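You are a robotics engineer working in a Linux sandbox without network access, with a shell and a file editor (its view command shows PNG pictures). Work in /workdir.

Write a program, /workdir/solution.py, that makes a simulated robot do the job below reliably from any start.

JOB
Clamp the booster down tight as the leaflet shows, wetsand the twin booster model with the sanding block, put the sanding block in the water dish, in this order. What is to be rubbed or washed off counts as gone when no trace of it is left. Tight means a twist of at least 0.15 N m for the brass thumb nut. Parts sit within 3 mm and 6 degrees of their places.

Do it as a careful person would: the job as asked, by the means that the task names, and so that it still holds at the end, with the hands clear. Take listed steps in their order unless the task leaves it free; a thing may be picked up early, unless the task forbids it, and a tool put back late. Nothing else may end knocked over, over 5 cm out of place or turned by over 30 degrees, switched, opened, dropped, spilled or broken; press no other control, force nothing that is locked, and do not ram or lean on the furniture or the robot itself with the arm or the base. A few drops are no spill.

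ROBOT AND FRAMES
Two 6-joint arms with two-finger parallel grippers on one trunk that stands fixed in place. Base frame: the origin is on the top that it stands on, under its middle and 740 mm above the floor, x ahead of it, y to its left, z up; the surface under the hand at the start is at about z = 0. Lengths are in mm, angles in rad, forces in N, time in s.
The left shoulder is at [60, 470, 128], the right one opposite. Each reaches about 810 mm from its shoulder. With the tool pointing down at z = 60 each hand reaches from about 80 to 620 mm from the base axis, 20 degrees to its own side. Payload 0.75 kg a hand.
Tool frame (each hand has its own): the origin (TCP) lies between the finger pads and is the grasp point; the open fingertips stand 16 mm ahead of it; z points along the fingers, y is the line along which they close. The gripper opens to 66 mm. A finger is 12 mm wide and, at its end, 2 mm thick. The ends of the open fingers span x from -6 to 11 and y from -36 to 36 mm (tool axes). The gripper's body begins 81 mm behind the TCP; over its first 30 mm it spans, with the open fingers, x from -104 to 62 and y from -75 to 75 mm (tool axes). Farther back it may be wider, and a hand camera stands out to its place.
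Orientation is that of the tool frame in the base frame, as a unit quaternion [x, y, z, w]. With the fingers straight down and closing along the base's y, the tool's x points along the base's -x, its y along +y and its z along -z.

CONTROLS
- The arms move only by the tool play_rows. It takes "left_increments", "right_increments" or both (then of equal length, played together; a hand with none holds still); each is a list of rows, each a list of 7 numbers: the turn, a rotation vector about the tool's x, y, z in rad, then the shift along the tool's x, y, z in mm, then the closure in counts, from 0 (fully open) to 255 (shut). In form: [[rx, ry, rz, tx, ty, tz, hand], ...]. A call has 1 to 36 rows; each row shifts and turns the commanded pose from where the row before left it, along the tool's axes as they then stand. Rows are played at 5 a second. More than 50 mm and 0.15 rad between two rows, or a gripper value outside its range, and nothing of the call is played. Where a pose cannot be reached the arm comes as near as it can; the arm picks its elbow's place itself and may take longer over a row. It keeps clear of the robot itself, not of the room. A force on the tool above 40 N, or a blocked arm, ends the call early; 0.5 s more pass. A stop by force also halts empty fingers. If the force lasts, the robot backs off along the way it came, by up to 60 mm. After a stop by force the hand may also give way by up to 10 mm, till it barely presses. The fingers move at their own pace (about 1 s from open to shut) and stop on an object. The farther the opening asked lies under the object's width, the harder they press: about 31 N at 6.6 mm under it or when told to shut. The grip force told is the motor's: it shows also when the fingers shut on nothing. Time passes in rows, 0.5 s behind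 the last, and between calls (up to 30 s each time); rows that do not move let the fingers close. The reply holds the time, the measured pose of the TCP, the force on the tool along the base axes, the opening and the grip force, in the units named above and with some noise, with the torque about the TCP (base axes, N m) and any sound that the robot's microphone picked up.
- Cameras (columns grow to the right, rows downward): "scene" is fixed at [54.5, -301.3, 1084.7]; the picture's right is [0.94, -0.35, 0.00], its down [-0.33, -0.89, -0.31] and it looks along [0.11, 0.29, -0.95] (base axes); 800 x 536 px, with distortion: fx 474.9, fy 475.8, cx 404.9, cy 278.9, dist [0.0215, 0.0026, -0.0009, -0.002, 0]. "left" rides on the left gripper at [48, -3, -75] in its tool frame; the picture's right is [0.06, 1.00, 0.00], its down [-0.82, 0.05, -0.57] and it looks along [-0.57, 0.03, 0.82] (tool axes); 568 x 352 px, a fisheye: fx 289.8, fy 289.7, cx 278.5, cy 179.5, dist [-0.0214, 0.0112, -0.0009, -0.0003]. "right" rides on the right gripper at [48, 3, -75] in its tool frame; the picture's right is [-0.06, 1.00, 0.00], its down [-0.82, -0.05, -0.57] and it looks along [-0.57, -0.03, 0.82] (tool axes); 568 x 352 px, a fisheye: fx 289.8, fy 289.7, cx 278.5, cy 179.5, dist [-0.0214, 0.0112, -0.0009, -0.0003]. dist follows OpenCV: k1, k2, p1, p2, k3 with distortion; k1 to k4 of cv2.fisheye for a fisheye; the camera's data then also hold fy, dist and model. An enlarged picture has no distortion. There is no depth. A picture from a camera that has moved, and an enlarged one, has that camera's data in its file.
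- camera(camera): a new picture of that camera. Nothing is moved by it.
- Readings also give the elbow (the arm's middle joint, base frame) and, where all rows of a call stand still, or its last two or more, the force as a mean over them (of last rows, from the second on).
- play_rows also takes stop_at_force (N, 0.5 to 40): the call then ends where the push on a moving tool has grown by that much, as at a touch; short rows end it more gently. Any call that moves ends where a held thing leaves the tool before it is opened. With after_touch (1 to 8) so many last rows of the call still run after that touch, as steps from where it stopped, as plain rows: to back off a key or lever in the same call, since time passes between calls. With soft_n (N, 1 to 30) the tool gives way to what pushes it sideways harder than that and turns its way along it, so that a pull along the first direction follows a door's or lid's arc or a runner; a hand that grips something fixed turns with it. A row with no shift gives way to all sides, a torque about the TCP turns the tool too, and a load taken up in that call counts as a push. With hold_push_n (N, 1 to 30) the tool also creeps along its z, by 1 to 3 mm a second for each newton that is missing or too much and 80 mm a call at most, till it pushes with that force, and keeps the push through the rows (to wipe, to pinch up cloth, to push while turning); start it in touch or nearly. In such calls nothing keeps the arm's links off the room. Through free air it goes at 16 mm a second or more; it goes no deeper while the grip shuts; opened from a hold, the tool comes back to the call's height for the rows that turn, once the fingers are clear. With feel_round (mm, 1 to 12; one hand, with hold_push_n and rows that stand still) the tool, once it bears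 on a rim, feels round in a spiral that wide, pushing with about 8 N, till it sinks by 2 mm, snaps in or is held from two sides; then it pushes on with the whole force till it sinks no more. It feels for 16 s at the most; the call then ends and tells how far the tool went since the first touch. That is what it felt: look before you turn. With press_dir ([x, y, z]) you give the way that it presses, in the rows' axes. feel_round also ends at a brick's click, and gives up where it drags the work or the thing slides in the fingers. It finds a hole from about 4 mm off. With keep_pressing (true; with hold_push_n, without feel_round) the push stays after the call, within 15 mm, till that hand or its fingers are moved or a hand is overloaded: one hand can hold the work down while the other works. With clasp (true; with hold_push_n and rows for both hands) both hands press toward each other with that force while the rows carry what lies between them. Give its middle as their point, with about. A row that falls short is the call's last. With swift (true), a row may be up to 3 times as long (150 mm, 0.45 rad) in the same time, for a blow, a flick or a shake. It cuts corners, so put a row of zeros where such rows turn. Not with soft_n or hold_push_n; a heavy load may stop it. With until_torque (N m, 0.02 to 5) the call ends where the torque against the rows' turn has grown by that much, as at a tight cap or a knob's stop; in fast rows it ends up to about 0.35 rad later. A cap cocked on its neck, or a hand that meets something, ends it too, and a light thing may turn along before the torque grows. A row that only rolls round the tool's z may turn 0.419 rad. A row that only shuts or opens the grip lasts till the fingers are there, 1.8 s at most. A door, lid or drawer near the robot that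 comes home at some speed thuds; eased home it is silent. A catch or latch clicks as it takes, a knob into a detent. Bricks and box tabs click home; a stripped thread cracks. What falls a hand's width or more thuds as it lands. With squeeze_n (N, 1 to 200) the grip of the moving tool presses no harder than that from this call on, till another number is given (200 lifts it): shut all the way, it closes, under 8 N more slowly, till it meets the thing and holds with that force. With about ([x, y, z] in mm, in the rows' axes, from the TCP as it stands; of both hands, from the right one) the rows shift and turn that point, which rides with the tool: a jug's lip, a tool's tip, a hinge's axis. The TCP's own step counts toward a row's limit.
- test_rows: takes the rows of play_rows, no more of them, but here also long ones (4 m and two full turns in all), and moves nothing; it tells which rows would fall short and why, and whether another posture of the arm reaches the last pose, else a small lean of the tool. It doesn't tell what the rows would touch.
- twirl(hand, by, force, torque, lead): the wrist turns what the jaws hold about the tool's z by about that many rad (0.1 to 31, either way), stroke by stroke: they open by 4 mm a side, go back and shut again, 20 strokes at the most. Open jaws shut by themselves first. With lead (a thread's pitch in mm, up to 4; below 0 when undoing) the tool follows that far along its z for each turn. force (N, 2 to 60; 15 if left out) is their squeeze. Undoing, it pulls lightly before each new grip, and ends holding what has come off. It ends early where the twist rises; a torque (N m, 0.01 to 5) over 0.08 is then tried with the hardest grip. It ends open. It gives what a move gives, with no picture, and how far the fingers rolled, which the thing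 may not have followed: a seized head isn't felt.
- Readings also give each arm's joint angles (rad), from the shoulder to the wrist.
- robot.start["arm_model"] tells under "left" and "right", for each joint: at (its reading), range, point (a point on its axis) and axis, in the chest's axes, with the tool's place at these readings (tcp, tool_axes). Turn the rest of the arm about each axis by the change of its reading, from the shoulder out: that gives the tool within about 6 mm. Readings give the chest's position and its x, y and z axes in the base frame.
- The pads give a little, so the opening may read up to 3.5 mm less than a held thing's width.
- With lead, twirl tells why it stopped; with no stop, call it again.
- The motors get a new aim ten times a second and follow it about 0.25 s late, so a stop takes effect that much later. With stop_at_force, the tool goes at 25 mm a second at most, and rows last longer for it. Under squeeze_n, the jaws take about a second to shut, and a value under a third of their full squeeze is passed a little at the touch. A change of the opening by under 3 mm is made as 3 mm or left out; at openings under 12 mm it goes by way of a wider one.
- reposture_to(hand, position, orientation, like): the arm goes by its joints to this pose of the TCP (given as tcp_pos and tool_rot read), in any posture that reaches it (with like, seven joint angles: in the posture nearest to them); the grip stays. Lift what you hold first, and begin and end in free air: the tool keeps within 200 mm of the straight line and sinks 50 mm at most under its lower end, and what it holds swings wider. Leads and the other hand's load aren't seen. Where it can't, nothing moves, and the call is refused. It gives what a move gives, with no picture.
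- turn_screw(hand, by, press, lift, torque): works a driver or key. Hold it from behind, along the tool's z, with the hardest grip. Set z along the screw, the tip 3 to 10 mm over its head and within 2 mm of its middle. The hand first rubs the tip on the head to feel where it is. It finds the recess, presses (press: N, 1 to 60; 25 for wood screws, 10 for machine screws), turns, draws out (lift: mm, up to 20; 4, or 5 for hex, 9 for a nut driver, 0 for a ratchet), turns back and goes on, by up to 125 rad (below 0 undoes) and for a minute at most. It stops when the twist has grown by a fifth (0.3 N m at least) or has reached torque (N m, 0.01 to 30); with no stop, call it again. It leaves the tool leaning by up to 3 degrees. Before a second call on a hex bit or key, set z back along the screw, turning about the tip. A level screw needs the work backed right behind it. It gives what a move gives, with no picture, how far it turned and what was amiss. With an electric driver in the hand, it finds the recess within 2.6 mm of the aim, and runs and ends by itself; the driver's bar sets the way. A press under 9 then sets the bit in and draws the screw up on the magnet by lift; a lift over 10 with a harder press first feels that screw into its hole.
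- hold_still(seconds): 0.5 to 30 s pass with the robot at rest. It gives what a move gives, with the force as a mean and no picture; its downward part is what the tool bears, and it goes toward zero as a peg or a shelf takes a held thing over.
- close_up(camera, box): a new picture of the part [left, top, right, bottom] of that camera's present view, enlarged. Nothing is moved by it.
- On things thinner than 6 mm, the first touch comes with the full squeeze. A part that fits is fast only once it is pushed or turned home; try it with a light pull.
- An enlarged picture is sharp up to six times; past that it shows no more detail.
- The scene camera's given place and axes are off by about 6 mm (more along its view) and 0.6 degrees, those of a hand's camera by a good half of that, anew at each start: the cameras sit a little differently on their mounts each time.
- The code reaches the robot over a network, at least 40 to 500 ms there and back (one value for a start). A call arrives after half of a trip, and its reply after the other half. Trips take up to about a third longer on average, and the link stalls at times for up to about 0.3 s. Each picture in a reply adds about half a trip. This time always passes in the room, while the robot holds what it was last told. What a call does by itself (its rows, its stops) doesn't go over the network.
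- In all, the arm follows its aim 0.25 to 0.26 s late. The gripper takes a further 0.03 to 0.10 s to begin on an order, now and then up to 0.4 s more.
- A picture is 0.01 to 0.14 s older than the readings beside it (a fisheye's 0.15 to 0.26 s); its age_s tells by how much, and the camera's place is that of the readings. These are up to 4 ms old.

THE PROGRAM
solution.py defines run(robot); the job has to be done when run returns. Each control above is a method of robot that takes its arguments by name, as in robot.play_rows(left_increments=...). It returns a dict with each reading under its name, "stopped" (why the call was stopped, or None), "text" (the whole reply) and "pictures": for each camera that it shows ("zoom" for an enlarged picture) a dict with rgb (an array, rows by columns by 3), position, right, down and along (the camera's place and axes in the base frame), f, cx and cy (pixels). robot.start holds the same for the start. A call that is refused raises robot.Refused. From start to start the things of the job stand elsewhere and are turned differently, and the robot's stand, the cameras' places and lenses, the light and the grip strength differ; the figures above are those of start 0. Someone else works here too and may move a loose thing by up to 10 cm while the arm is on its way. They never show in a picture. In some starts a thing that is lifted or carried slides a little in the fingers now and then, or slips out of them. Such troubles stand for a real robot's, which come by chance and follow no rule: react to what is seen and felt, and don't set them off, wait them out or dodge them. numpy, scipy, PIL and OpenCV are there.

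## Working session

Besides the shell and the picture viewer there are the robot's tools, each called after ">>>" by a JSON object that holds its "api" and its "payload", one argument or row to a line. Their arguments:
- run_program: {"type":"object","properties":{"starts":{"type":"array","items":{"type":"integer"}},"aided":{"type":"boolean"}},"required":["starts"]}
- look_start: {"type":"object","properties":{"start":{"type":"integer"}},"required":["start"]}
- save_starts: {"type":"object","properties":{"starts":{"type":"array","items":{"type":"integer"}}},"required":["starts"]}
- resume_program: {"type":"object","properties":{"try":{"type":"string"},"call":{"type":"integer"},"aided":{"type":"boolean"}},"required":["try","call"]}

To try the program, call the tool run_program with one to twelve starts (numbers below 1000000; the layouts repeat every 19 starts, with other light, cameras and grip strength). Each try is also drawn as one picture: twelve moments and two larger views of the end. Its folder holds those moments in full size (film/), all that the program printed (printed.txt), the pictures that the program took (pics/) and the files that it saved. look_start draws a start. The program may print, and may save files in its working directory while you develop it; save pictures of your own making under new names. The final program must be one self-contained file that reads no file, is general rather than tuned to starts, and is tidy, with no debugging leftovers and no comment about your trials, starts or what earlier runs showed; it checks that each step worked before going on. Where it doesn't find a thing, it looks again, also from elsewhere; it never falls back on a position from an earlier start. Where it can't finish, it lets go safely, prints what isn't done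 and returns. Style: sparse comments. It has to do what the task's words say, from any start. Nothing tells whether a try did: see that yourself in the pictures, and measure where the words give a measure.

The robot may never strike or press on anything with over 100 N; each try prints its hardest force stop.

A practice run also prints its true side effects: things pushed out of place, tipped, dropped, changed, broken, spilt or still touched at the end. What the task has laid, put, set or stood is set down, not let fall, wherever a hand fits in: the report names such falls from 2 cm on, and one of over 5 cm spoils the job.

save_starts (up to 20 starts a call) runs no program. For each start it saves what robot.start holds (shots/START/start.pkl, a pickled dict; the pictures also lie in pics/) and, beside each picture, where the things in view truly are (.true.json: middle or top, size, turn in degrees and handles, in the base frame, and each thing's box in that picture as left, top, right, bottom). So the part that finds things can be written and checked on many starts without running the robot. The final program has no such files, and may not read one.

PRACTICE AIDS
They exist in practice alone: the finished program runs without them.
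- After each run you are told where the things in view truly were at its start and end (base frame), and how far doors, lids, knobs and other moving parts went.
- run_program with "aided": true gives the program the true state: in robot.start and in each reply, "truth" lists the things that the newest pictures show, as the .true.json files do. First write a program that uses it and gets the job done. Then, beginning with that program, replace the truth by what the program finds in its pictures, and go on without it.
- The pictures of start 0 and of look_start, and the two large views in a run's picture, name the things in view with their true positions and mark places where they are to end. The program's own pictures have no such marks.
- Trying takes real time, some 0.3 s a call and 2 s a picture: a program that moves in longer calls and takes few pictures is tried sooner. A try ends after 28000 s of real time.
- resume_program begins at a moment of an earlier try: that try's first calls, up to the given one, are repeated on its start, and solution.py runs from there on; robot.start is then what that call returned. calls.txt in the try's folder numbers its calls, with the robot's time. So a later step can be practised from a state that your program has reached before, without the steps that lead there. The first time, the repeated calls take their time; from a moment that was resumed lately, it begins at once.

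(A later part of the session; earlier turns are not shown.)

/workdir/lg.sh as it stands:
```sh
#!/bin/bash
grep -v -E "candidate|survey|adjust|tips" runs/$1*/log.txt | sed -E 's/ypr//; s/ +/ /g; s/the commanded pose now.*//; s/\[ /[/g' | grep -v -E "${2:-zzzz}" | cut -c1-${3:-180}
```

```bash
cd /workdir && dmesg 2>/dev/null | tail -3; cat t10.py | head -30; ./lg.sh 036_start101 "rub|opened|rose|resynced|settle|shut|hold \[" 150 | sed -n '1,200p' | awk '/CHECKPOINT fitting a booster/{f=1} f' | head -70
```

```text
from dev import *
def scene(d):
    S=pickle.load(open(d+'/scene.pkl','rb'))
    S['view']=overhead([View(p) for p in S['tiles']],(0,-580),(600,500))
    return S
if __name__=='__main__':
    ims=[]
    for d in sorted(glob.glob('runs/019_*')):
        t=time.time();S=scene(d);print(d,len(S['tiles']),time.time()-t);ims.append(S['view'].rgb)
    sheet(ims,'v/m.png',4,480)
[264] CHECKPOINT fitting a booster t 513.1 cpu 49
[264] via bar left 0 [240. 60. 8.] [0. 0. 0.]
[272] fit bar 0.92/0.68 [292.2 206. 7.9] [36.8 1. 0.3] moved [2.9 -1.5 0.6]
[274] fit bar 0.90/0.68 [293.4 207.2 8.1] [36.8 -2.9 0.6] moved [1.2 1.3 0.2]
[278] l {'stop_at_force': 12} at [294.2 203. 40.9] f [0.6, -1.4, 2.6] gap 29.5 
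[286] l {} at [254.5 83.6 103.3] f [-1.1, 2.2, -0.6] gap 0.0 stopped in row 6 (left hand): the held thing left the tool; the commanded pose is now the
[286] MISHAP fitting a bar Mishap('the left arm was stopped on its way') 
[310] direct bar right 20 7.313853866255849
[316] fit bar 0.92/0.64 [271.8 121.1 5.2] [31.9 -3. -0.6] moved [3.7 -2.1 -2. ]
[318] fit bar 0.92/0.57 [270.1 120.9 6.6] [31.9 0.9 0.3] moved [-1. -0.2 -1.4]
[323] r {'stop_at_force': 12} at [274. 116. 37.8] f [-2.5, -5.8, 0.7] gap 30.2 
[332] fit plate 0.95/0.13 [283. -229.2 6.7] [10.6 -0.4 -0.5] moved [0.2 2.3 0.8]
[334] fit plate 0.95/0.13 [282.7 -229.1 6.4] [10.7 -0.4 -0.5] moved [-0.3 0.1 -0.2]
[339] r {'hold_push_n': 5} at [189.4 -252. 89.9] f [0.6, -1.3, 2.7] gap 13.3 
[339] pressed [-0.6 0.3 4.9 0.1 0.2 0.1]
[340] r {'hold_push_n': 5} at [189.7 -251.8 87.9] f [-0.7, -1.9, 3.4] gap 13.3 
[340] pressed [-0.2 0.6 2.9 0.2 -0.1 0.1]
[345] fit bar 0.93/0.61 seat [0.5 1.1 3.4 1. -0.1 0.1]
[345] CHECKPOINT fitting a bar t 651.5 cpu 71
[345] via bar left 0 [180. 80. 0.] [0. 0. 0.]
[354] fit bar 0.87/0.68 [186.3 246.4 2.6] [91.7 -5.2 -6.2] moved [5.6 1.6 -2.8]
[356] fit bar 0.86/0.68 [185.3 244.9 3.8] [91.3 -0.1 -5.3] moved [-0.9 -1.6 1.2]
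[360] l {'stop_at_force': 12} at [185.6 244.1 35.7] f [0.7, -1.0, 3.0] gap 29.9 
[371] l {'hold_push_n': 3} at [179.9 77. 31.9] f [0.8, -1.2, 2.5] gap 13.3 
[371] set down, above by 0.045206734704130724
[375] direct bar right 0 3.368645470985456
[383] fit bar 0.82/0.68 [179.8 79.9 -0.4] [0.3 1.8 -0.2] moved [-0.3 0.2 -0.5]
[385] fit bar 0.82/0.62 [179.8 80.1 -0.5] [0.3 1.6 -0.4] moved [-0.4 0.2 -0.5]
[392] r {'stop_at_force': 12} at [180.6 83.6 32.5] f [0.4, -2.3, 2.5] gap 30.2 
[403] fit plate 0.80/0.23 [281.5 -231.6 8.1] [10.4 -0.5 -0.7] moved [-1.2 -2.5 1.6]
[405] fit plate 0.83/0.21 [281.7 -231.4 6.2] [10.4 -0.6 -0.3] moved [0.2 0.2 -1.9]
[411] r {'hold_push_n': 5} at [375.5 -218.5 91.9] f [-1.0, -0.9, 3.1] gap 13.3 
[411] pressed [0.5 0.4 2.6 0. -0.1 0. ]
[416] fit bar 0.93/0.58 seat [0.6 0.4 2.8 0.1 -0.1 0. ]
[416] CHECKPOINT fitting a bar t 780.0 cpu 79
[416] direct nut right 0 0.0
[421] fit nut 0.76/0.81 [471.8 -211.9 8.1] [1.4 0.3 1.1] moved [-1.5 -2.7 0.8]
[423] fit nut 0.76/0.80 [471.7 -211.9 8. ] [2.1 0.4 1.1] moved [-0.1 0. -0. ]
[428] r {'stop_at_force': 12} at [471.1 -211.8 30.8] f [0.9, 0.8, 3.1] gap 42.1 
[438] fit plate 0.83/0.17 [284.3 -229. 9.9] [10.5 -0.6 -0.5] moved [2.7 2.4 3.7]
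[440] fit plate 0.82/0.19 [284.3 -228.9 8.9] [10.4 -0.5 -0.6] moved [-0. 0. -1.]
[446] r {'hold_push_n': 5} at [189.3 -244.9 114.1] f [-1.3, 0.6, 0.5] gap 25.2 
[446] pressed [-0.5 0.1 14.3 0. -0.1 0. ]
[447] r {'hold_push_n': 5} at [188.4 -244.9 106.6] f [-1.7, 0.3, 3.5] gap 24.8 
[447] pressed [-1.4 0. 6.7 -0. 0. 0.1]
[448] twirl [188.6 -249.2 102.5] 65.9 12.741 5 None
[449] twirl [187.7 -246. 95.6] 65.5 8.744 4 None
[450] twirl [189.6 -245.6 88.4] 65.5 3.002 4 None
[455] CHECKPOINT fitting a nut t 1101.0 cpu 84
[455] direct nut right 0 0.0
[460] fit nut 0.78/0.81 [488.4 -442.6 8.2] [3.4 0.4 1. ] moved [-4.8 -1.6 0.7]
[462] fit nut 0.77/0.80 [488.5 -442.5 7.7] [4.6 0.5 1.2] moved [0.1 0.2 -0.4]
[466] r {'stop_at_force': 12} at [488.5 -442.4 31.2] f [1.0, 0.3, 2.6] gap 42.1 
[476] fit plate 0.80/0.17 [281.2 -228.9 8.6] [11.9 -0.8 -0.4] moved [-3.1 0.1 -0.3]
[478] fit plate 0.79/0.17 [280.7 -228.8 10.4] [11.9 -1. -0.4] moved [-0.5 0.1 1.8]
[482] r {'hold_push_n': 5} at [371.6 -209.6 108.1] f [-1.0, -0.6, 3.0] gap 25.2 
[482] pressed [-0.2 -0.7 4.2 0.1 -0.1 -0.2]
[483] twirl [371.1 -209.2 106.4] 59.8 9.948 7 None
[484] twirl [371. -209.2 105.3] 38.9 15.708 6 None
[489] CHECKPOINT fitting a nut t 1352.0 cpu 87
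[494] fit plate 0.94/0.36 [283.9 -227.4 -3.5] [12.2 -0.6 -0.1] moved [3.2 1.3 -13.9]
[494] direct block right 0 0.0
[499] fit block 0.76/1.00 [72.8 -285.4 3.5] [51.9 -10.7 -0.7] moved [-0.3 4.8 1.3]
[501] fit block 0.64/1.00 [73.8 -283.2 1.1] [51.3 -18.2 -1. ] moved [1. 2.2 -2.4]
[506] r {'stop_at_force': 12} at [70.2 -286.2 28. ] f [-0.5, -0.3, 3.4] gap 44.6 
[516] fit dish 0.68/0.83 [275.8 -462.9 10. ] [-0. 0.1 -0.3] moved [-4.1 1.4 0.8]
[524] fit plate 0.92/0.07 [283.6 -227.6 6.4] [11.6 -0.6 -0.5] moved [2.9 1.1 -4. ]
[524] MISHAP sanding Mishap('the plate is not where it was seen') 
[534] r {'hold_push_n': 3} at [256.9 -125.5 33.5] f [0.2, 2.0, 3.7] gap 25.9 
[534] set down, above by 0.279989699050887
```

```bash
cd /workdir && ls && wc -l src/*.py && cat build.py && cat src/z_main.py && cat src/j_job.py
```

```text
build.py
calib.py
dev.py
ed.py
exp.py
exp2.py
exp3.py
exp4.py
exp5.py
exp6.py
exp7.py
lg.sh
mont.py
pics
rub.py
runs
sf.py
shots
show.py
snap.py
solution.py
src
start0
t1.py
t10.py
t11.py
t12.py
t13.py
t14.py
t15.py
t16.py
t17.py
t18.py
t19.py
t2.py
t20.py
t3.py
t4.py
t5.py
t6.py
t7.py
t8.py
t9.py
v
  190 src/a_geom.py
  107 src/b_shapes.py
   41 src/base0.py
  160 src/c_vision.py
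  106 src/d_search.py
   77 src/e_kin.py
  202 src/f_hand.py
  237 src/g_world.py
  237 src/h_cell.py
  146 src/i_handling.py
  117 src/j_job.py
  168 src/k_sanding.py
   32 src/x0.py
   59 src/y_dbg.py
   37 src/z_main.py
 1916 total
import sys,glob,base64,re
args=sys.argv[1:]
final='final' in args
main=next((a for a in args if a.endswith('.py')),'src/z_main.py')
ck=next((a for a in args if a.endswith('.pkl')),None)
parts=[open(f).read() for f in sorted(glob.glob('src/[a-y]_*.py'))]+[open(main).read()]
if final:
    src=''.join(p for p in parts if not p.startswith('#dbgfile'))
    src=''.join(l.replace('#final ','') for l in src.splitlines(True) if '#dbg' not in l)
else:
    src=''.join(parts)
    if ck: src=src.replace('RESUME = None','RESUME = %r'%base64.b64encode(open(ck,'rb').read()).decode())
compile(src,'solution.py','exec');open('solution.py','w').write(src);print(len(src.splitlines()),'lines')


# ---------------------------------------------------------------- the whole job

def attempt(job, name, step, fresh):
    """Does the step. After a mishap it frees the hands, finds all things anew and tries again."""
    for number in range(5):
        try:
            if number or fresh:
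                job.free_hands()
                job.survey()
            step()
            return True
        except Exception as trouble:
            print(f"{name}: {trouble}")
            dbg_trouble(name, trouble)  #dbg
    return False


def run(robot):
    robot = Counted(robot)  #dbg
    job = Sander(robot) if not RESUME else restore(robot, Sander)  #dbg
    #final job = Sander(robot)
    steps = [("finding the things", job.get_bearings)]
    steps += [(f"fitting a {kind}", functools.partial(job.fit, kind, seat, entry)) for kind, seat, entry in SEATS]
    steps += [("sanding", job.sand), ("putting the block in the dish", job.leave_block)]
    for number, (name, step) in enumerate(steps):
        if number < getattr(job, 'done', 0): continue  #dbg
        if not attempt(job, name, step, fresh=number == 0):
            print("Not done:", "; ".join(name for name, _ in steps[number:]))
            break
        job.done = number + 1; checkpoint(job, name)  #dbg
    for hand in job.hands:
            job.free_hands()
            job.park(hand, 0)
    dbg_end()  #dbg


# ---------------------------------------------------------------- the job

SEATS = [("saddle", shift(x, 0, SADDLE_SEAT), PIN_TIP if x == 0 else STUD_TIP) for x in (0, -STUD_X, STUD_X)]
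SEATS += [("booster", shift(z=BOOSTER_SEAT), 50.0)]
SEATS += [("bar", shift(x, 0, BAR_SEAT), STUD_TIP - 12) for x in (-STUD_X, STUD_X)]
SEATS += [("nut", shift(x, 0, NUT_SEAT), STUD_TIP) for x in (-STUD_X, STUD_X)]


class Job(Handler):
    def sight(self, hand, seat):
        """Finds the plate and the load in one picture."""
        plate = self.world.plate
        hand.load.T = hand.T @ hand.hold
        reach = 130 if hand.load.kind == "booster" else 75
        around = apply(plate.T @ shift(*seat[:2, 3]), list(itertools.product((-reach, reach), (-60, 60), (PLATE_TOP,))))
        view = hand.look(np.vstack([around, hand.load.outline()]))
        self.check_hold(hand, view)
        self.observe(hand, plate, view)

    def over(self, hand, seat, height):
        """The tool pose that holds the load over its seat, its underside that high on the plate."""
        return self.world.plate.T @ shift(z=height - seat[2, 3]) @ seat @ inv(hand.hold)

    def plate_in_sight(self, hand, T):
        """How much of the plate the hand's camera would see past its load from T."""
        hand.lens.T = T @ hand.mount
        hand.lens.blockers = [(hand.load.shape, T @ hand.hold, 1.0), (finger_shape(round(hand.gap)), T @ FINGERS, 1.0)]
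        return len(edge_points(hand.lens, SHAPES["plate"], self.world.plate.T)[0])

    def line_up(self, hand, seat, entry):
        if hand.load.kind == "booster":
            top = self.over(hand, seat, STUD_TIP + 20)
            beside = [hand.lifted(top @ shift(x, y), 5) for x in (0, 40) for y in (-100, -70, 70, 100)]
            beside = [T for T in beside if hand.joints(T) is not None and self.world.clearance(T, hand.gap, [hand.load]) > 10]
            self.travel(hand, max(beside + [top], key=lambda T: self.plate_in_sight(hand, T)))
            self.sight(hand, seat)
            self.travel(hand, self.over(hand, seat, STUD_TIP + 12))
            self.check_hold(hand)
            hand.settle(self.over(hand, seat, STUD_TIP + 4), 0.8)
            if not hand.go_on(self.over(hand, seat, entry + 6), 5, stop_at_force=10):
                raise Mishap("the booster does not pass the studs")
        else:
            self.travel(hand, self.over(hand, seat, entry + 14))
            self.sight(hand, seat)
            hand.move(self.over(hand, seat, entry + 6), 5)
            self.sight(hand, seat)
        hand.settle(self.over(hand, seat, entry + 3), 0.5)

    def press_home(self, hand, seat, within):
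        home, down = self.world.plate.T @ seat, -self.world.plate.T[:3, 2]
        for options in ({}, {}, {"feel_round": 4}, {}, {"feel_round": 4}):
            hand.press(5, 0 if options else self.height_over(hand, home), down, **options)
            dbg('pressed', offset(hand.T @ hand.hold, home) * [1, 1, 1, 57, 57, 57])  #dbg
            if self.height_over(hand, home) < within:
                return
        raise Mishap(f"the {hand.load.kind} does not go down to its seat")

    def sits(self, hand, thing, seat):
        plate = self.world.plate
        thing.T = plate.T @ seat
        view = hand.look(thing.outline(6))
        view.blockers = self.blockers(view, thing) + [(plate.shape, plate.T, 0.5)]
        starts = [moved(thing.T, d) for d in 2 * np.vstack([np.zeros(3), EX, EY, -EX, -EY])]
        fit = best_fit(view, thing.shape, starts, belief(2, 1), thing.T)
        miss = offset(inv(plate.T) @ fit.T, seat)
        dbg_fit(view, thing, fit, 'seat', miss * [1, 1, 1, 57, 57, 57])  #dbg
        return fit.score > 0.45 and norm(miss[:2]) < 5 and miss[2] < 6 and norm(miss[3:]) < 6 * DEG

    def check_seat(self, hand, thing, seat):
        """Looks whether the thing sits in its place, in doubt also from other sides."""
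        plate = self.world.plate
        if not self.sits(hand, thing, seat):
            for goal in self.viewpoints(hand, thing.centre, 3):
                self.travel(hand, goal)
                self.observe(hand, plate)
                if self.sits(hand, thing, seat):
                    break
            else:
                raise Mishap(f"the {thing.kind} does not sit in its place")
        thing.seat, thing.doubt = seat, 3.0

    def bring(self, kind, seat, entry):
        thing = min((t for t in self.world.all(kind) if t.seat is None), key=lambda t: norm(t.centre - self.world.plate.centre))
        seats = [seat, seat @ HALF_TURN]
        hand, i = self.fetch(thing, [[self.world.plate.T @ s] for s in seats], STUD_TIP + 14 - seat[2, 3])
        self.line_up(hand, seats[i], entry)
        return hand, thing, seats[i]

    def screw_on(self, hand):
        """Turns the nut down. If it gets tight too soon or not at all, it is taken off again."""
        turned, stops = 0.0, 0
        while turned < 80 and stops < 3:
            angle, stop = hand.twirl(25, torque=0.3)
            turned, stops = turned + max(angle, 3), stops + bool(stop)
            if turned > 24 and ("twist" in stop or "too hard" in stop):
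                return
        for _ in range(6):
            hand.twirl(-25)
            if hand.closure == 255:
                break
        raise Mishap("the nut does not get tight")

    def fit(self, kind, seat, entry):
        if any(thing.seat is not None and norm(offset(thing.seat, seat)[:3]) < 1 for thing in self.world.things):
            return
        hand, thing, seat = self.bring(kind, seat, entry)
        self.press_home(hand, seat, 13 if kind == "nut" else 4.3)
        if kind == "nut":
            self.screw_on(hand)
            thing.seat = seat
        self.release(hand, 45)
        if kind == "nut":
            thing.T = self.world.plate.T @ seat
        else:
            self.check_seat(hand, thing, seat)
```

```bash
cd /workdir && cat src/a_geom.py src/b_shapes.py src/c_vision.py
```

```text
"""Assembles the sanding cradle, wet-sands the twin booster and leaves the block in the water dish."""
import contextlib
import functools
import itertools

import cv2
import numpy as np
from scipy import ndimage
from scipy.optimize import least_squares
from scipy.spatial import ConvexHull
from scipy.spatial.transform import Rotation

DEG = np.pi / 180
EX, EY, EZ = np.eye(3)


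# ---------------------------------------------------------------- poses (4 x 4, mm)

def rot(vec):
    return Rotation.from_rotvec(np.array(vec, float)).as_matrix()


def rotvec(R):
    return Rotation.from_matrix(R[:3, :3]).as_rotvec()


def pose(p=(0, 0, 0), R=None):
    T = np.eye(4)
    T[:3, 3] = p
    if R is not None:
        T[:3, :3] = R
    return T


def shift(x=0.0, y=0.0, z=0.0):
    return pose((x, y, z))


def turn(axis, angle):
    return pose(R=rot(np.asarray(axis) * angle))


def inv(T):
    return pose(-T[:3, :3].T @ T[:3, 3], T[:3, :3].T)


def apply(T, P):
    return np.asarray(P, float) @ T[:3, :3].T + T[:3, 3]


def norm(v):
    return np.linalg.norm(v, axis=-1)


def unit(v):
    return v / np.maximum(norm(v), 1e-9)[..., None]


def moved(T, d):
    return pose(T[:3, 3] + d, T[:3, :3])


def nudged(T, x):
    """T shifted by x[:3] and turned about its own origin by x[3:], both in the outer axes."""
    return pose(T[:3, 3] + x[:3], rot(x[3:]) @ T[:3, :3])


def offset(T, origin):
    return np.r_[T[:3, 3] - origin[:3, 3], rotvec(T[:3, :3] @ origin[:3, :3].T)]


def between(A, B, count):
    """Evenly spaced poses from A (left out) to B."""
    return [nudged(A, offset(B, A) * k / count) for k in range(1, count + 1)]


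def heading(T):
    return np.arctan2(T[1, 0], T[0, 0])


def slope(v):
    return np.arccos(np.clip(v[2], -1, 1))


def wrap(a, period=2 * np.pi):
    return (a + period / 2) % period - period / 2


# ---------------------------------------------------------------- shapes

class Shape:
    """Edges with their two face normals, for matching, and convex solids, for hiding and clearance."""

    def __init__(self):
        self.rows, self.solids, self.corners = [], [], []

    def edge(self, a, b, n1, n2, weight=1.0):
        """A weight of 0 marks a crease of a round face, seen only as an outline."""
        self.rows.append(np.r_[a, b, unit(np.array(n1, float)), unit(np.array(n2, float)), weight])

    def solid(self, points):
        self.solids.append(np.unique(ConvexHull(points).equations.round(4), axis=0))
        self.corners.append(np.array(points, float))
        return self

    def prism(self, outline, x0, x1, pieces=None, weight=1.0):
        """An anticlockwise outline in (y, z), drawn out along x."""
        pts = [np.array([0.0, y, z]) for y, z in outline]
        normals = [np.cross(b - a, EX) for a, b in zip(pts, pts[1:] + pts[:1])]
        for i, (a, b) in enumerate(zip(pts, pts[1:] + pts[:1])):
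            self.edge(a + x0 * EX, b + x0 * EX, normals[i], -EX, weight)
            self.edge(a + x1 * EX, b + x1 * EX, normals[i], EX, weight)
            sharp = unit(normals[i - 1]) @ unit(normals[i]) < 0.3
            self.edge(a + x0 * EX, a + x1 * EX, normals[i - 1], normals[i], weight * sharp)
        for piece in pieces or [outline]:
            self.solid([(x, y, z) for x in (x0, x1) for y, z in piece])
        return self

    def box(self, x0, x1, y0, y1, z0, z1, weight=1.0):
        return self.prism([(y0, z0), (y1, z0), (y1, z1), (y0, z1)], x0, x1, weight=weight)

    def rounded(self, points):
        """A smooth convex body, seen only by its outline."""
        hull = ConvexHull(points)
        for i, (corners, others) in enumerate(zip(hull.simplices, hull.neighbors)):
            for k, j in enumerate(others):
                if i < j and hull.equations[i, :3] @ hull.equations[j, :3] < 0.9999:
                    self.edge(*hull.points[np.delete(corners, k)], hull.equations[i, :3], hull.equations[j, :3], 0)
        return self.solid(points)

    def lathe(self, profile, at=np.eye(4), sides=32, solid=True):
        """Rows of (radius, height, edge weight), from bottom to top, turned about the z of `at`."""
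        ang = np.arange(sides + 1) * 2 * np.pi / sides
        out = np.c_[np.cos(ang), np.sin(ang), 0 * ang] @ at[:3, :3].T
        mid, up = unit(out[:-1] + out[1:]), at[:3, 2]
        rings = [at[:3, 3] + out * r * (1 + 3.3 / sides ** 2) + up * h for r, h, _ in profile]
        faces = [np.tile(-up, (sides, 1))]
        faces += [mid * (b[1] - a[1]) - up * (b[0] - a[0]) for a, b in zip(profile, profile[1:])]
        faces += [np.tile(up, (sides, 1))]
        for k, i in itertools.product(range(len(profile)), range(sides)):
            self.edge(rings[k][i], rings[k][i + 1], faces[k][i], faces[k + 1][i], profile[k][2])
            if k and profile[k][1] != profile[k - 1][1]:
                self.edge(rings[k - 1][i], rings[k][i], faces[k][i - 1], faces[k][i], 0)
        if solid:
            self.solid(np.vstack([ring[:-1:sides // 8] for ring in rings]))
        return self

    def rim(self, radius, z, facing, weight=2.0):
        """The mouth of a hole on the z axis."""
        ang = np.arange(25) * np.pi / 12
        ring = np.c_[np.cos(ang), np.sin(ang), 0 * ang] * radius * 1.006 + z * EZ
        for a, b in zip(ring, ring[1:]):
            self.edge(a, b, facing * EZ, facing * EZ, weight)
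        return self

    def done(self, gains=(0.6, 1.0, 1.0)):
        """gains: how much brightness and the two colour ratios count at its edges."""
        self.gains = np.array(gains, np.float32)
        table = np.array(self.rows).reshape(-1, 13)
        self.a, self.b, self.n1, self.n2 = (table[:, i:i + 3] for i in (0, 3, 6, 9))
        self.weight = table[:, 12]
        self.points = np.vstack(self.corners)
        self.lo, self.hi = self.points.min(0), self.points.max(0)
        self.centre = (self.lo + self.hi) / 2
        return self

    def hides(self, P, eye, grow=-0.25):
        """Which of the points P this shape hides from the eye (all in its own frame)."""
        hidden = np.zeros(len(P), bool)
        for planes in self.solids:
            f0 = P @ planes[:, :3].T + planes[:, 3] - grow
            f1 = planes[:, :3] @ eye + planes[:, 3] - grow
            t = f0 / np.where(np.abs(f0 - f1) < 1e-9, 1e-9, f0 - f1)
            enter = np.where(f0 > 0, np.where(f1 > 0, 2.0, t), 0.0).max(1)
            leave = np.where((f0 <= 0) & (f1 > 0), t, 1.0).min(1)
            hidden |= enter < leave
        return hidden

    def distance(self, P):
        """A lower bound of the distance of each point from the shape, negative inside."""
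        return np.min([(P @ planes[:, :3].T + planes[:, 3]).max(1) for planes in self.solids], axis=0)

    def seen_edges(self, eye):
        view = eye - self.a
        front1, front2 = (self.n1 * view).sum(1) > 0, (self.n2 * view).sum(1) > 0
        outline = front1 != front2
        keep = outline | (front1 & (self.weight > 0))
        weight = np.where(outline, np.maximum(self.weight, 1.0), self.weight * 0.7)
        return self.a[keep], self.b[keep], weight[keep]


# ---------------------------------------------------------------- the things (origin: middle of the underside)

BOARD_TOP = 8.0
PLATE_TOP = 14.0
DISH_FLOOR = 5.0
STUD_X = 95.0
STUD_TIP = 86.0
PIN_TIP = 34.0
TUBE_Y, TUBE_R = 22.5, 15.0
SADDLE_SEAT, BOOSTER_SEAT, BAR_SEAT, NUT_SEAT = PLATE_TOP, 26.9, 48.5, 70.4
GREY = (1.0, 0.5, 0.5)


def plate_shape():
    s, top = Shape().box(-130, 130, -54.9, 54.9, 0, PLATE_TOP), PLATE_TOP
    signs = list(itertools.product((-1, 1), repeat=2))
    for x in (-STUD_X, 0, STUD_X):
        tip = STUD_TIP if x else PIN_TIP
        s.lathe([(2.95, top, 1), (2.95, tip - 1, 0), (2.2, tip, 0)], shift(x), 16)
        for a, b in signs:
            s.lathe([(2.9, top, 1), (2.9, top + 4.6, 0), (1.5, top + 6, 0)], shift(x + a * 10.6, b * 33.8), 16)
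    for a, b in signs:
        s.lathe([(3.9, top, 1), (3.9, top + 32.5, 0), (2, top + 34.4, 0)], shift(a * 118, b * 22.45), 16)
    return s.done(GREY)


def saddle_shape():
    half = [(42, 0), (42, 20.9), (37, 20.9), (27.8, 11.9), (17.1, 11.9), (7.9, 20.9)]
    outline = half + [(-y, z) for y, z in half[::-1]]
    horn = [(42, 11.9), (42, 20.9), (37, 20.9), (27.8, 11.9)]
    pieces = [[(-42, 0), (42, 0), (42, 11.9), (-42, 11.9)], horn, [(-y, z) for y, z in horn], outline[4:8]]
    return Shape().prism(outline, -7, 7, pieces).rim(3.5, 20.9, 1).rim(3.5, 0, -1).done()


def bar_shape():
    half = [(37.1, 12), (37.1, 0), (42, 0), (42, 22)]
    foot = [(37.1, 0), (42, 0), (42, 12), (37.1, 12)]
    pieces = [[(-42, 12), (42, 12), (42, 22), (-42, 22)], foot, [(-y, z) for y, z in foot]]
    s = Shape().prism(half + [(-y, z) for y, z in half[::-1]], -7, 7, pieces)
    s.box(-6.3, 6.3, 13.5, 31.5, 8.4, 12, 0).box(-6.3, 6.3, -31.5, -13.5, 8.4, 12, 0)
    return s.rim(3.85, 22, 1).rim(3.85, 12, -1).done((1.0, 1.7, 1.4))


def nut_shape():
    s = Shape().lathe([(6.5, 0, 1), (6.5, 6, 0)]).lathe([(12.9, 6, 0), (13.25, 6.3, 0), (13.25, 15.2, 0), (12.9, 16, 1)])
    return s.rim(3.8, 16, 1).rim(3.3, 0, -1, 1).done()


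def booster_shape():
    s = Shape()
    for y in (-TUBE_Y, TUBE_Y):
        s.lathe([(13, -111, 1), (15.1, -107.5, 0), (15.1, 97, 0), (13.2, 111.4, 1)],
                shift(0, y, TUBE_R) @ turn(EY, np.pi / 2))
    for x in (-66, 82):
        for dx in (-6.2, 6.2):
            s.edge((x + dx, -8, 20), (x + dx, 8, 20), EZ, np.sign(dx) * EX, 2)
        s.solid(list(itertools.product((x - 6, x + 6), (-8, 8), (10, 20))))
        s.solid(list(itertools.product((x - 6, x + 6), (-2, 2), (20, 33))))
    return s.done(GREY)


def block_shape():
    half, ways = np.array([22, 13.6]), [(1, 0), (0.707, 0.707), (0, 1)]
    s = Shape().rounded([(*((half - 1.5 + np.multiply(way, radius)) * signs), z) for way in ways
                         for signs in itertools.product((-1, 1), repeat=2) for radius, z in ((1.5, 0), (1.5, 22.5), (0.6, 23.9))])
    ring = np.c_[half * [(1, 1), (-1, 1), (-1, -1), (1, -1)], [4.3] * 4]
    for a, b in zip(ring, np.roll(ring, -1, 0)):
        s.edge(a + 1.5 * unit(b - a), b - 1.5 * unit(b - a), np.cross(b - a, EZ), np.cross(b - a, EZ))
    return s.done()


def dish_shape():
    s = Shape().lathe([(49, 0, 1), (53.5, 32, 1)], sides=48, solid=False).rim(50.3, 32, 1, 1)
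    ring = [rot(EZ * a * DEG) @ EX for a in range(0, 361, 30)]
    for pair in zip(ring, ring[1:]):
        s.solid([way * radius + z * EZ for way in pair for radius, z in ((46, 0), (49, 0), (50.3, 32), (53.5, 32))])
    return s.solid([way * 49 + z * EZ for way in ring[1:] for z in (0, DISH_FLOOR)]).done((1, 1, 1))


@functools.lru_cache
def finger_shape(gap, length=97.0):
    s = Shape()
    for k in (-1, 1):
        tip = np.array([[5, 0, 16], [-5, 0, 16], [-5, 1.7, 16], [5, 1.7, 16]])
        back = tip + np.array([[6.3, 0, -30], [-9.8, 2.7, -30], [-9.8, 13.1, -30], [6.3, 13.1, -30]]) * length / 30
        tip, back = (tip + gap / 2 * EY) * [1, k, 1], (back + gap / 2 * EY) * [1, k, 1]
        normals = [np.cross(tip[(i + 1) % 4] - tip[i], back[i] - tip[i]) for i in range(4)]
        normals = [n * np.sign(n @ (tip[i] - np.vstack([tip, back]).mean(0))) for i, n in enumerate(normals)]
        for i in range(4):
            s.edge(tip[i], tip[(i + 1) % 4], normals[i], EZ, 0)
            s.edge(tip[i], back[i], normals[i - 1], normals[i], 0)
        s.solid(np.vstack([tip, back]))
    return s.done(GREY)


SHAPES = {
    "plate": plate_shape(),
    "saddle": saddle_shape(),
    "bar": bar_shape(),
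    "nut": nut_shape(),
    "booster": booster_shape(),
    "block": block_shape(),
    "dish": dish_shape(),
    "board": Shape().box(-400, 400, -160, 160, 0, BOARD_TOP).done(),
}


# ---------------------------------------------------------------- pictures

class View:
    """One picture with its camera. T is the camera's pose in the base frame."""

    def __init__(self, pic):
        u, _, vt = np.linalg.svd(np.column_stack([pic["right"], pic["down"], pic["along"]]))
        self.T = pose(pic["position"], u @ vt)
        self.rgb = np.asarray(pic["rgb"])
        self.size = np.array(self.rgb.shape[1::-1])
        self.f = np.array([pic["f"], pic.get("fy", pic["f"])], float)
        self.c = np.array([pic["cx"], pic["cy"]], float)
        self.model, self.dist = pic.get("model"), pic.get("dist")
        self.blockers = []
        self._smooth, self._maps = None, {}

    def pixels(self, P):
        """Pixels of points given in the base frame."""
        C = (np.asarray(P, float) - self.T[:3, 3]) @ self.T[:3, :3]
        xy = C[..., :2] / np.maximum(C[..., 2:], 1e-3)
        if self.model == "fisheye":
            r = np.maximum(norm(xy), 1e-9)[..., None]
            a = np.arctan(r)
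            xy = xy * a * np.polyval([*self.dist[::-1], 1], a * a) / r
        elif self.model:
            k1, k2, p1, p2, k3 = self.dist
            x, y = xy[..., 0], xy[..., 1]
            r2 = x * x + y * y
            k = np.polyval([k3, k2, k1, 1], r2)
            xy = np.stack([x * k + 2 * p1 * x * y + p2 * (r2 + 2 * x * x),
                           y * k + 2 * p2 * x * y + p1 * (r2 + 2 * y * y)], -1)
        return xy * self.f + self.c

    def under(self, uv, z):
        """The points at height z that the pixels show, in a picture without distortion."""
        rays = np.concatenate([(uv - self.c) / self.f, np.ones_like(uv[..., :1])], -1) @ self.T[:3, :3].T
        return self.T[:3, 3] + rays * (z - self.T[2, 3]) / rays[..., 2:]

    def inside(self, uv, margin=2):
        return ((uv >= margin) & (uv <= self.size - 1 - margin)).all(-1)

    def scale(self, p):
        """Pixels per mm near the point p."""
        return self.f[0] / max((p - self.T[:3, 3]) @ self.T[:3, 2], 20.0)

    def hidden(self, P):
        out = np.zeros(len(P), bool)
        for shape, T, grow in self.blockers:
            out |= shape.hides(apply(inv(T), P), apply(inv(T), self.T[:3, 3]), grow)
        return out

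    @property
    def smooth(self):
        if self._smooth is None:
            self._smooth = cv2.GaussianBlur(self.rgb.astype(np.float32), (0, 0), 0.7)
        return self._smooth

    def maps(self, gains, zoom):
        key = (*gains, zoom)
        if key not in self._maps:
            self._maps[key] = edge_maps(self, gains, zoom)
        return self._maps[key]


def tones(rgb):
    """Log brightness and two log colour ratios: a shadow changes little but the first."""
    return np.log(rgb + 28) @ np.array([[1 / 3, 1.6, 0], [1 / 3, -1.6, 1.2], [1 / 3, 0, -1.2]], np.float32)


def sample(image, uv):
    uv = uv.astype(np.float32)
    return cv2.remap(image, uv[..., 0], uv[..., 1], cv2.INTER_LINEAR, borderMode=cv2.BORDER_REPLICATE)


def edge_points(view, shape, T, count=420, cut=True):
    """Evenly spread visible edge points (shape frame), their tangents and weights."""
    eye = apply(inv(T), view.T[:3, 3])
    a, b, weight = shape.seen_edges(eye)
    span = norm(np.cross(b - a, unit((a + b) / 2 - eye))) / norm((a + b) / 2 - eye) * weight
    total = np.r_[0, np.cumsum(span)]
    at = (np.arange(count) + 0.5) / count * total[-1]
    i = np.clip(np.searchsorted(total, at) - 1, 0, len(a) - 1)
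    P = a[i] + (b - a)[i] * ((at - total[i]) / np.maximum(span[i], 1e-12))[:, None]
    world, keep = apply(T, P), ~shape.hides(P, eye)
    if cut:
        keep &= view.inside(view.pixels(world), 3) & ((world - view.T[:3, 3]) @ view.T[:3, 2] > 15) & ~view.hidden(world)
    return P[keep], unit(b - a)[i][keep], np.minimum(weight[i][keep], 1.0)


def edge_frames(view, T, P, tangent):
    uv = view.pixels(apply(T, P))
    along = unit(view.pixels(apply(T, P + 0.1 * tangent)) - uv)
    return uv, along, along[:, ::-1] * [1, -1]


def edge_peaks(view, uv, along, across, reach, gains, keep=4):
    """The clearest picture edges across each model edge: signed distances (px) and clarity (0 to 1)."""
    s = np.arange(-reach - 2, reach + 3, dtype=float)
    grid = uv[:, None] + s[None, :, None] * across[:, None]
    lines = [sample(view.smooth, grid + k * along[:, None]) for k in (-1.5, 0, 1.5)]
    mean = sum(lines) / 3
    step, tone = norm(mean[:, 2:] - mean[:, :-2]), tones(mean)
    before, here, after = step[:, :-2], step[:, 1:-1], step[:, 2:]
    contrast = norm((tone[:, 3:-1] - tone[:, 1:-3]) * gains)
    sideways = norm((tones(lines[2]) - tones(lines[0]))[:, 2:-2] * gains)
    strength = np.maximum(contrast - 0.7 * sideways - 0.012, 0) * ((here >= before) & (here > after))
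    fine = 0.5 * (before - after) / np.minimum(before - 2 * here + after, -1e-9)
    place = s[2:-2] + np.clip(fine, -0.5, 0.5)
    best = np.argsort(-strength, axis=1)[:, :keep]
    strength = np.take_along_axis(strength, best, 1)
    return np.take_along_axis(place, best, 1), strength ** 2 / (strength ** 2 + 0.07 ** 2)


def pixel_rates(view, T, P, across):
    """How far each edge point moves across its edge (px) per unit of a nudge of T."""
    world = apply(T, P)
    uv = view.pixels(world)
    rates = np.stack([((view.pixels(world + 0.05 * e) - uv) * across).sum(1) / 0.05 for e in np.eye(3)], 1)
    return np.c_[rates, np.cross(world - T[:3, 3], rates)]


class Fit:
    """A pose, the share of its edges found (in all, and in the worst direction) and in sight, and its information."""

    def __init__(self, T, score=0.0, worst=0.0, sight=0.0, info=None):
        self.T, self.score, self.worst, self.sight, self.info = T, score, worst, sight, info


def fit_edges(view, shape, T, prior, reaches=(16, 8, 4, 3), anchor=None, count=420):
    """Refines the pose T on the picture's edges. prior: 6 x 6 information of the offset from the anchor."""
    anchor = T if anchor is None else anchor
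    count = int(count / np.clip(len(edge_points(view, shape, T, 100)[0]) / 80, 0.25, 1))
    for reach in reaches:
        P, tangent, weight = edge_points(view, shape, T, count)
        if len(P) < 12:
            return Fit(T)
        uv, along, across = edge_frames(view, T, P, tangent)
        place, clarity = edge_peaks(view, uv, along, across, reach, shape.gains, 4 if reach < 10 else 6)
        J, x, start = pixel_rates(view, T, P, across), np.zeros(6), offset(T, anchor)
        for sigma in np.geomspace(reach * 0.55, max(reach * 0.16, 0.6), 7):
            miss = place - (J @ x)[:, None]
            like = clarity * np.exp(-0.5 * (miss / sigma) ** 2)
            share = like / (like.sum(1, keepdims=True) + 0.15) * weight[:, None] * 0.2 / sigma ** 2
            H = (J * share.sum(1)[:, None]).T @ J + prior
            x = x + np.linalg.solve(H, J.T @ (share * miss).sum(1) - prior @ (start + x))
        T = nudged(T, x)
    miss = place - (J @ x)[:, None]
    hit = (clarity * np.exp(-0.5 * (miss / 1.0) ** 2)).max(1)
    ways = np.arange(12) * np.pi / 12
    facing = (across @ [np.cos(ways), np.sin(ways)]) ** 4 * weight[:, None] + 1e-6
    return Fit(T, hit @ weight / weight.sum(), (hit @ facing / facing.sum(0)).min(), len(P) / count, H)


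def belief(mm, degrees, axes=np.eye(3)):
    """Information matrix from standard deviations along the given axes."""
    sigma = np.r_[np.broadcast_to(mm, 3), np.broadcast_to(degrees, 3) * DEG]
    both = np.kron(np.eye(2), axes)
    return both @ np.diag(sigma ** -2.0) @ both.T
```

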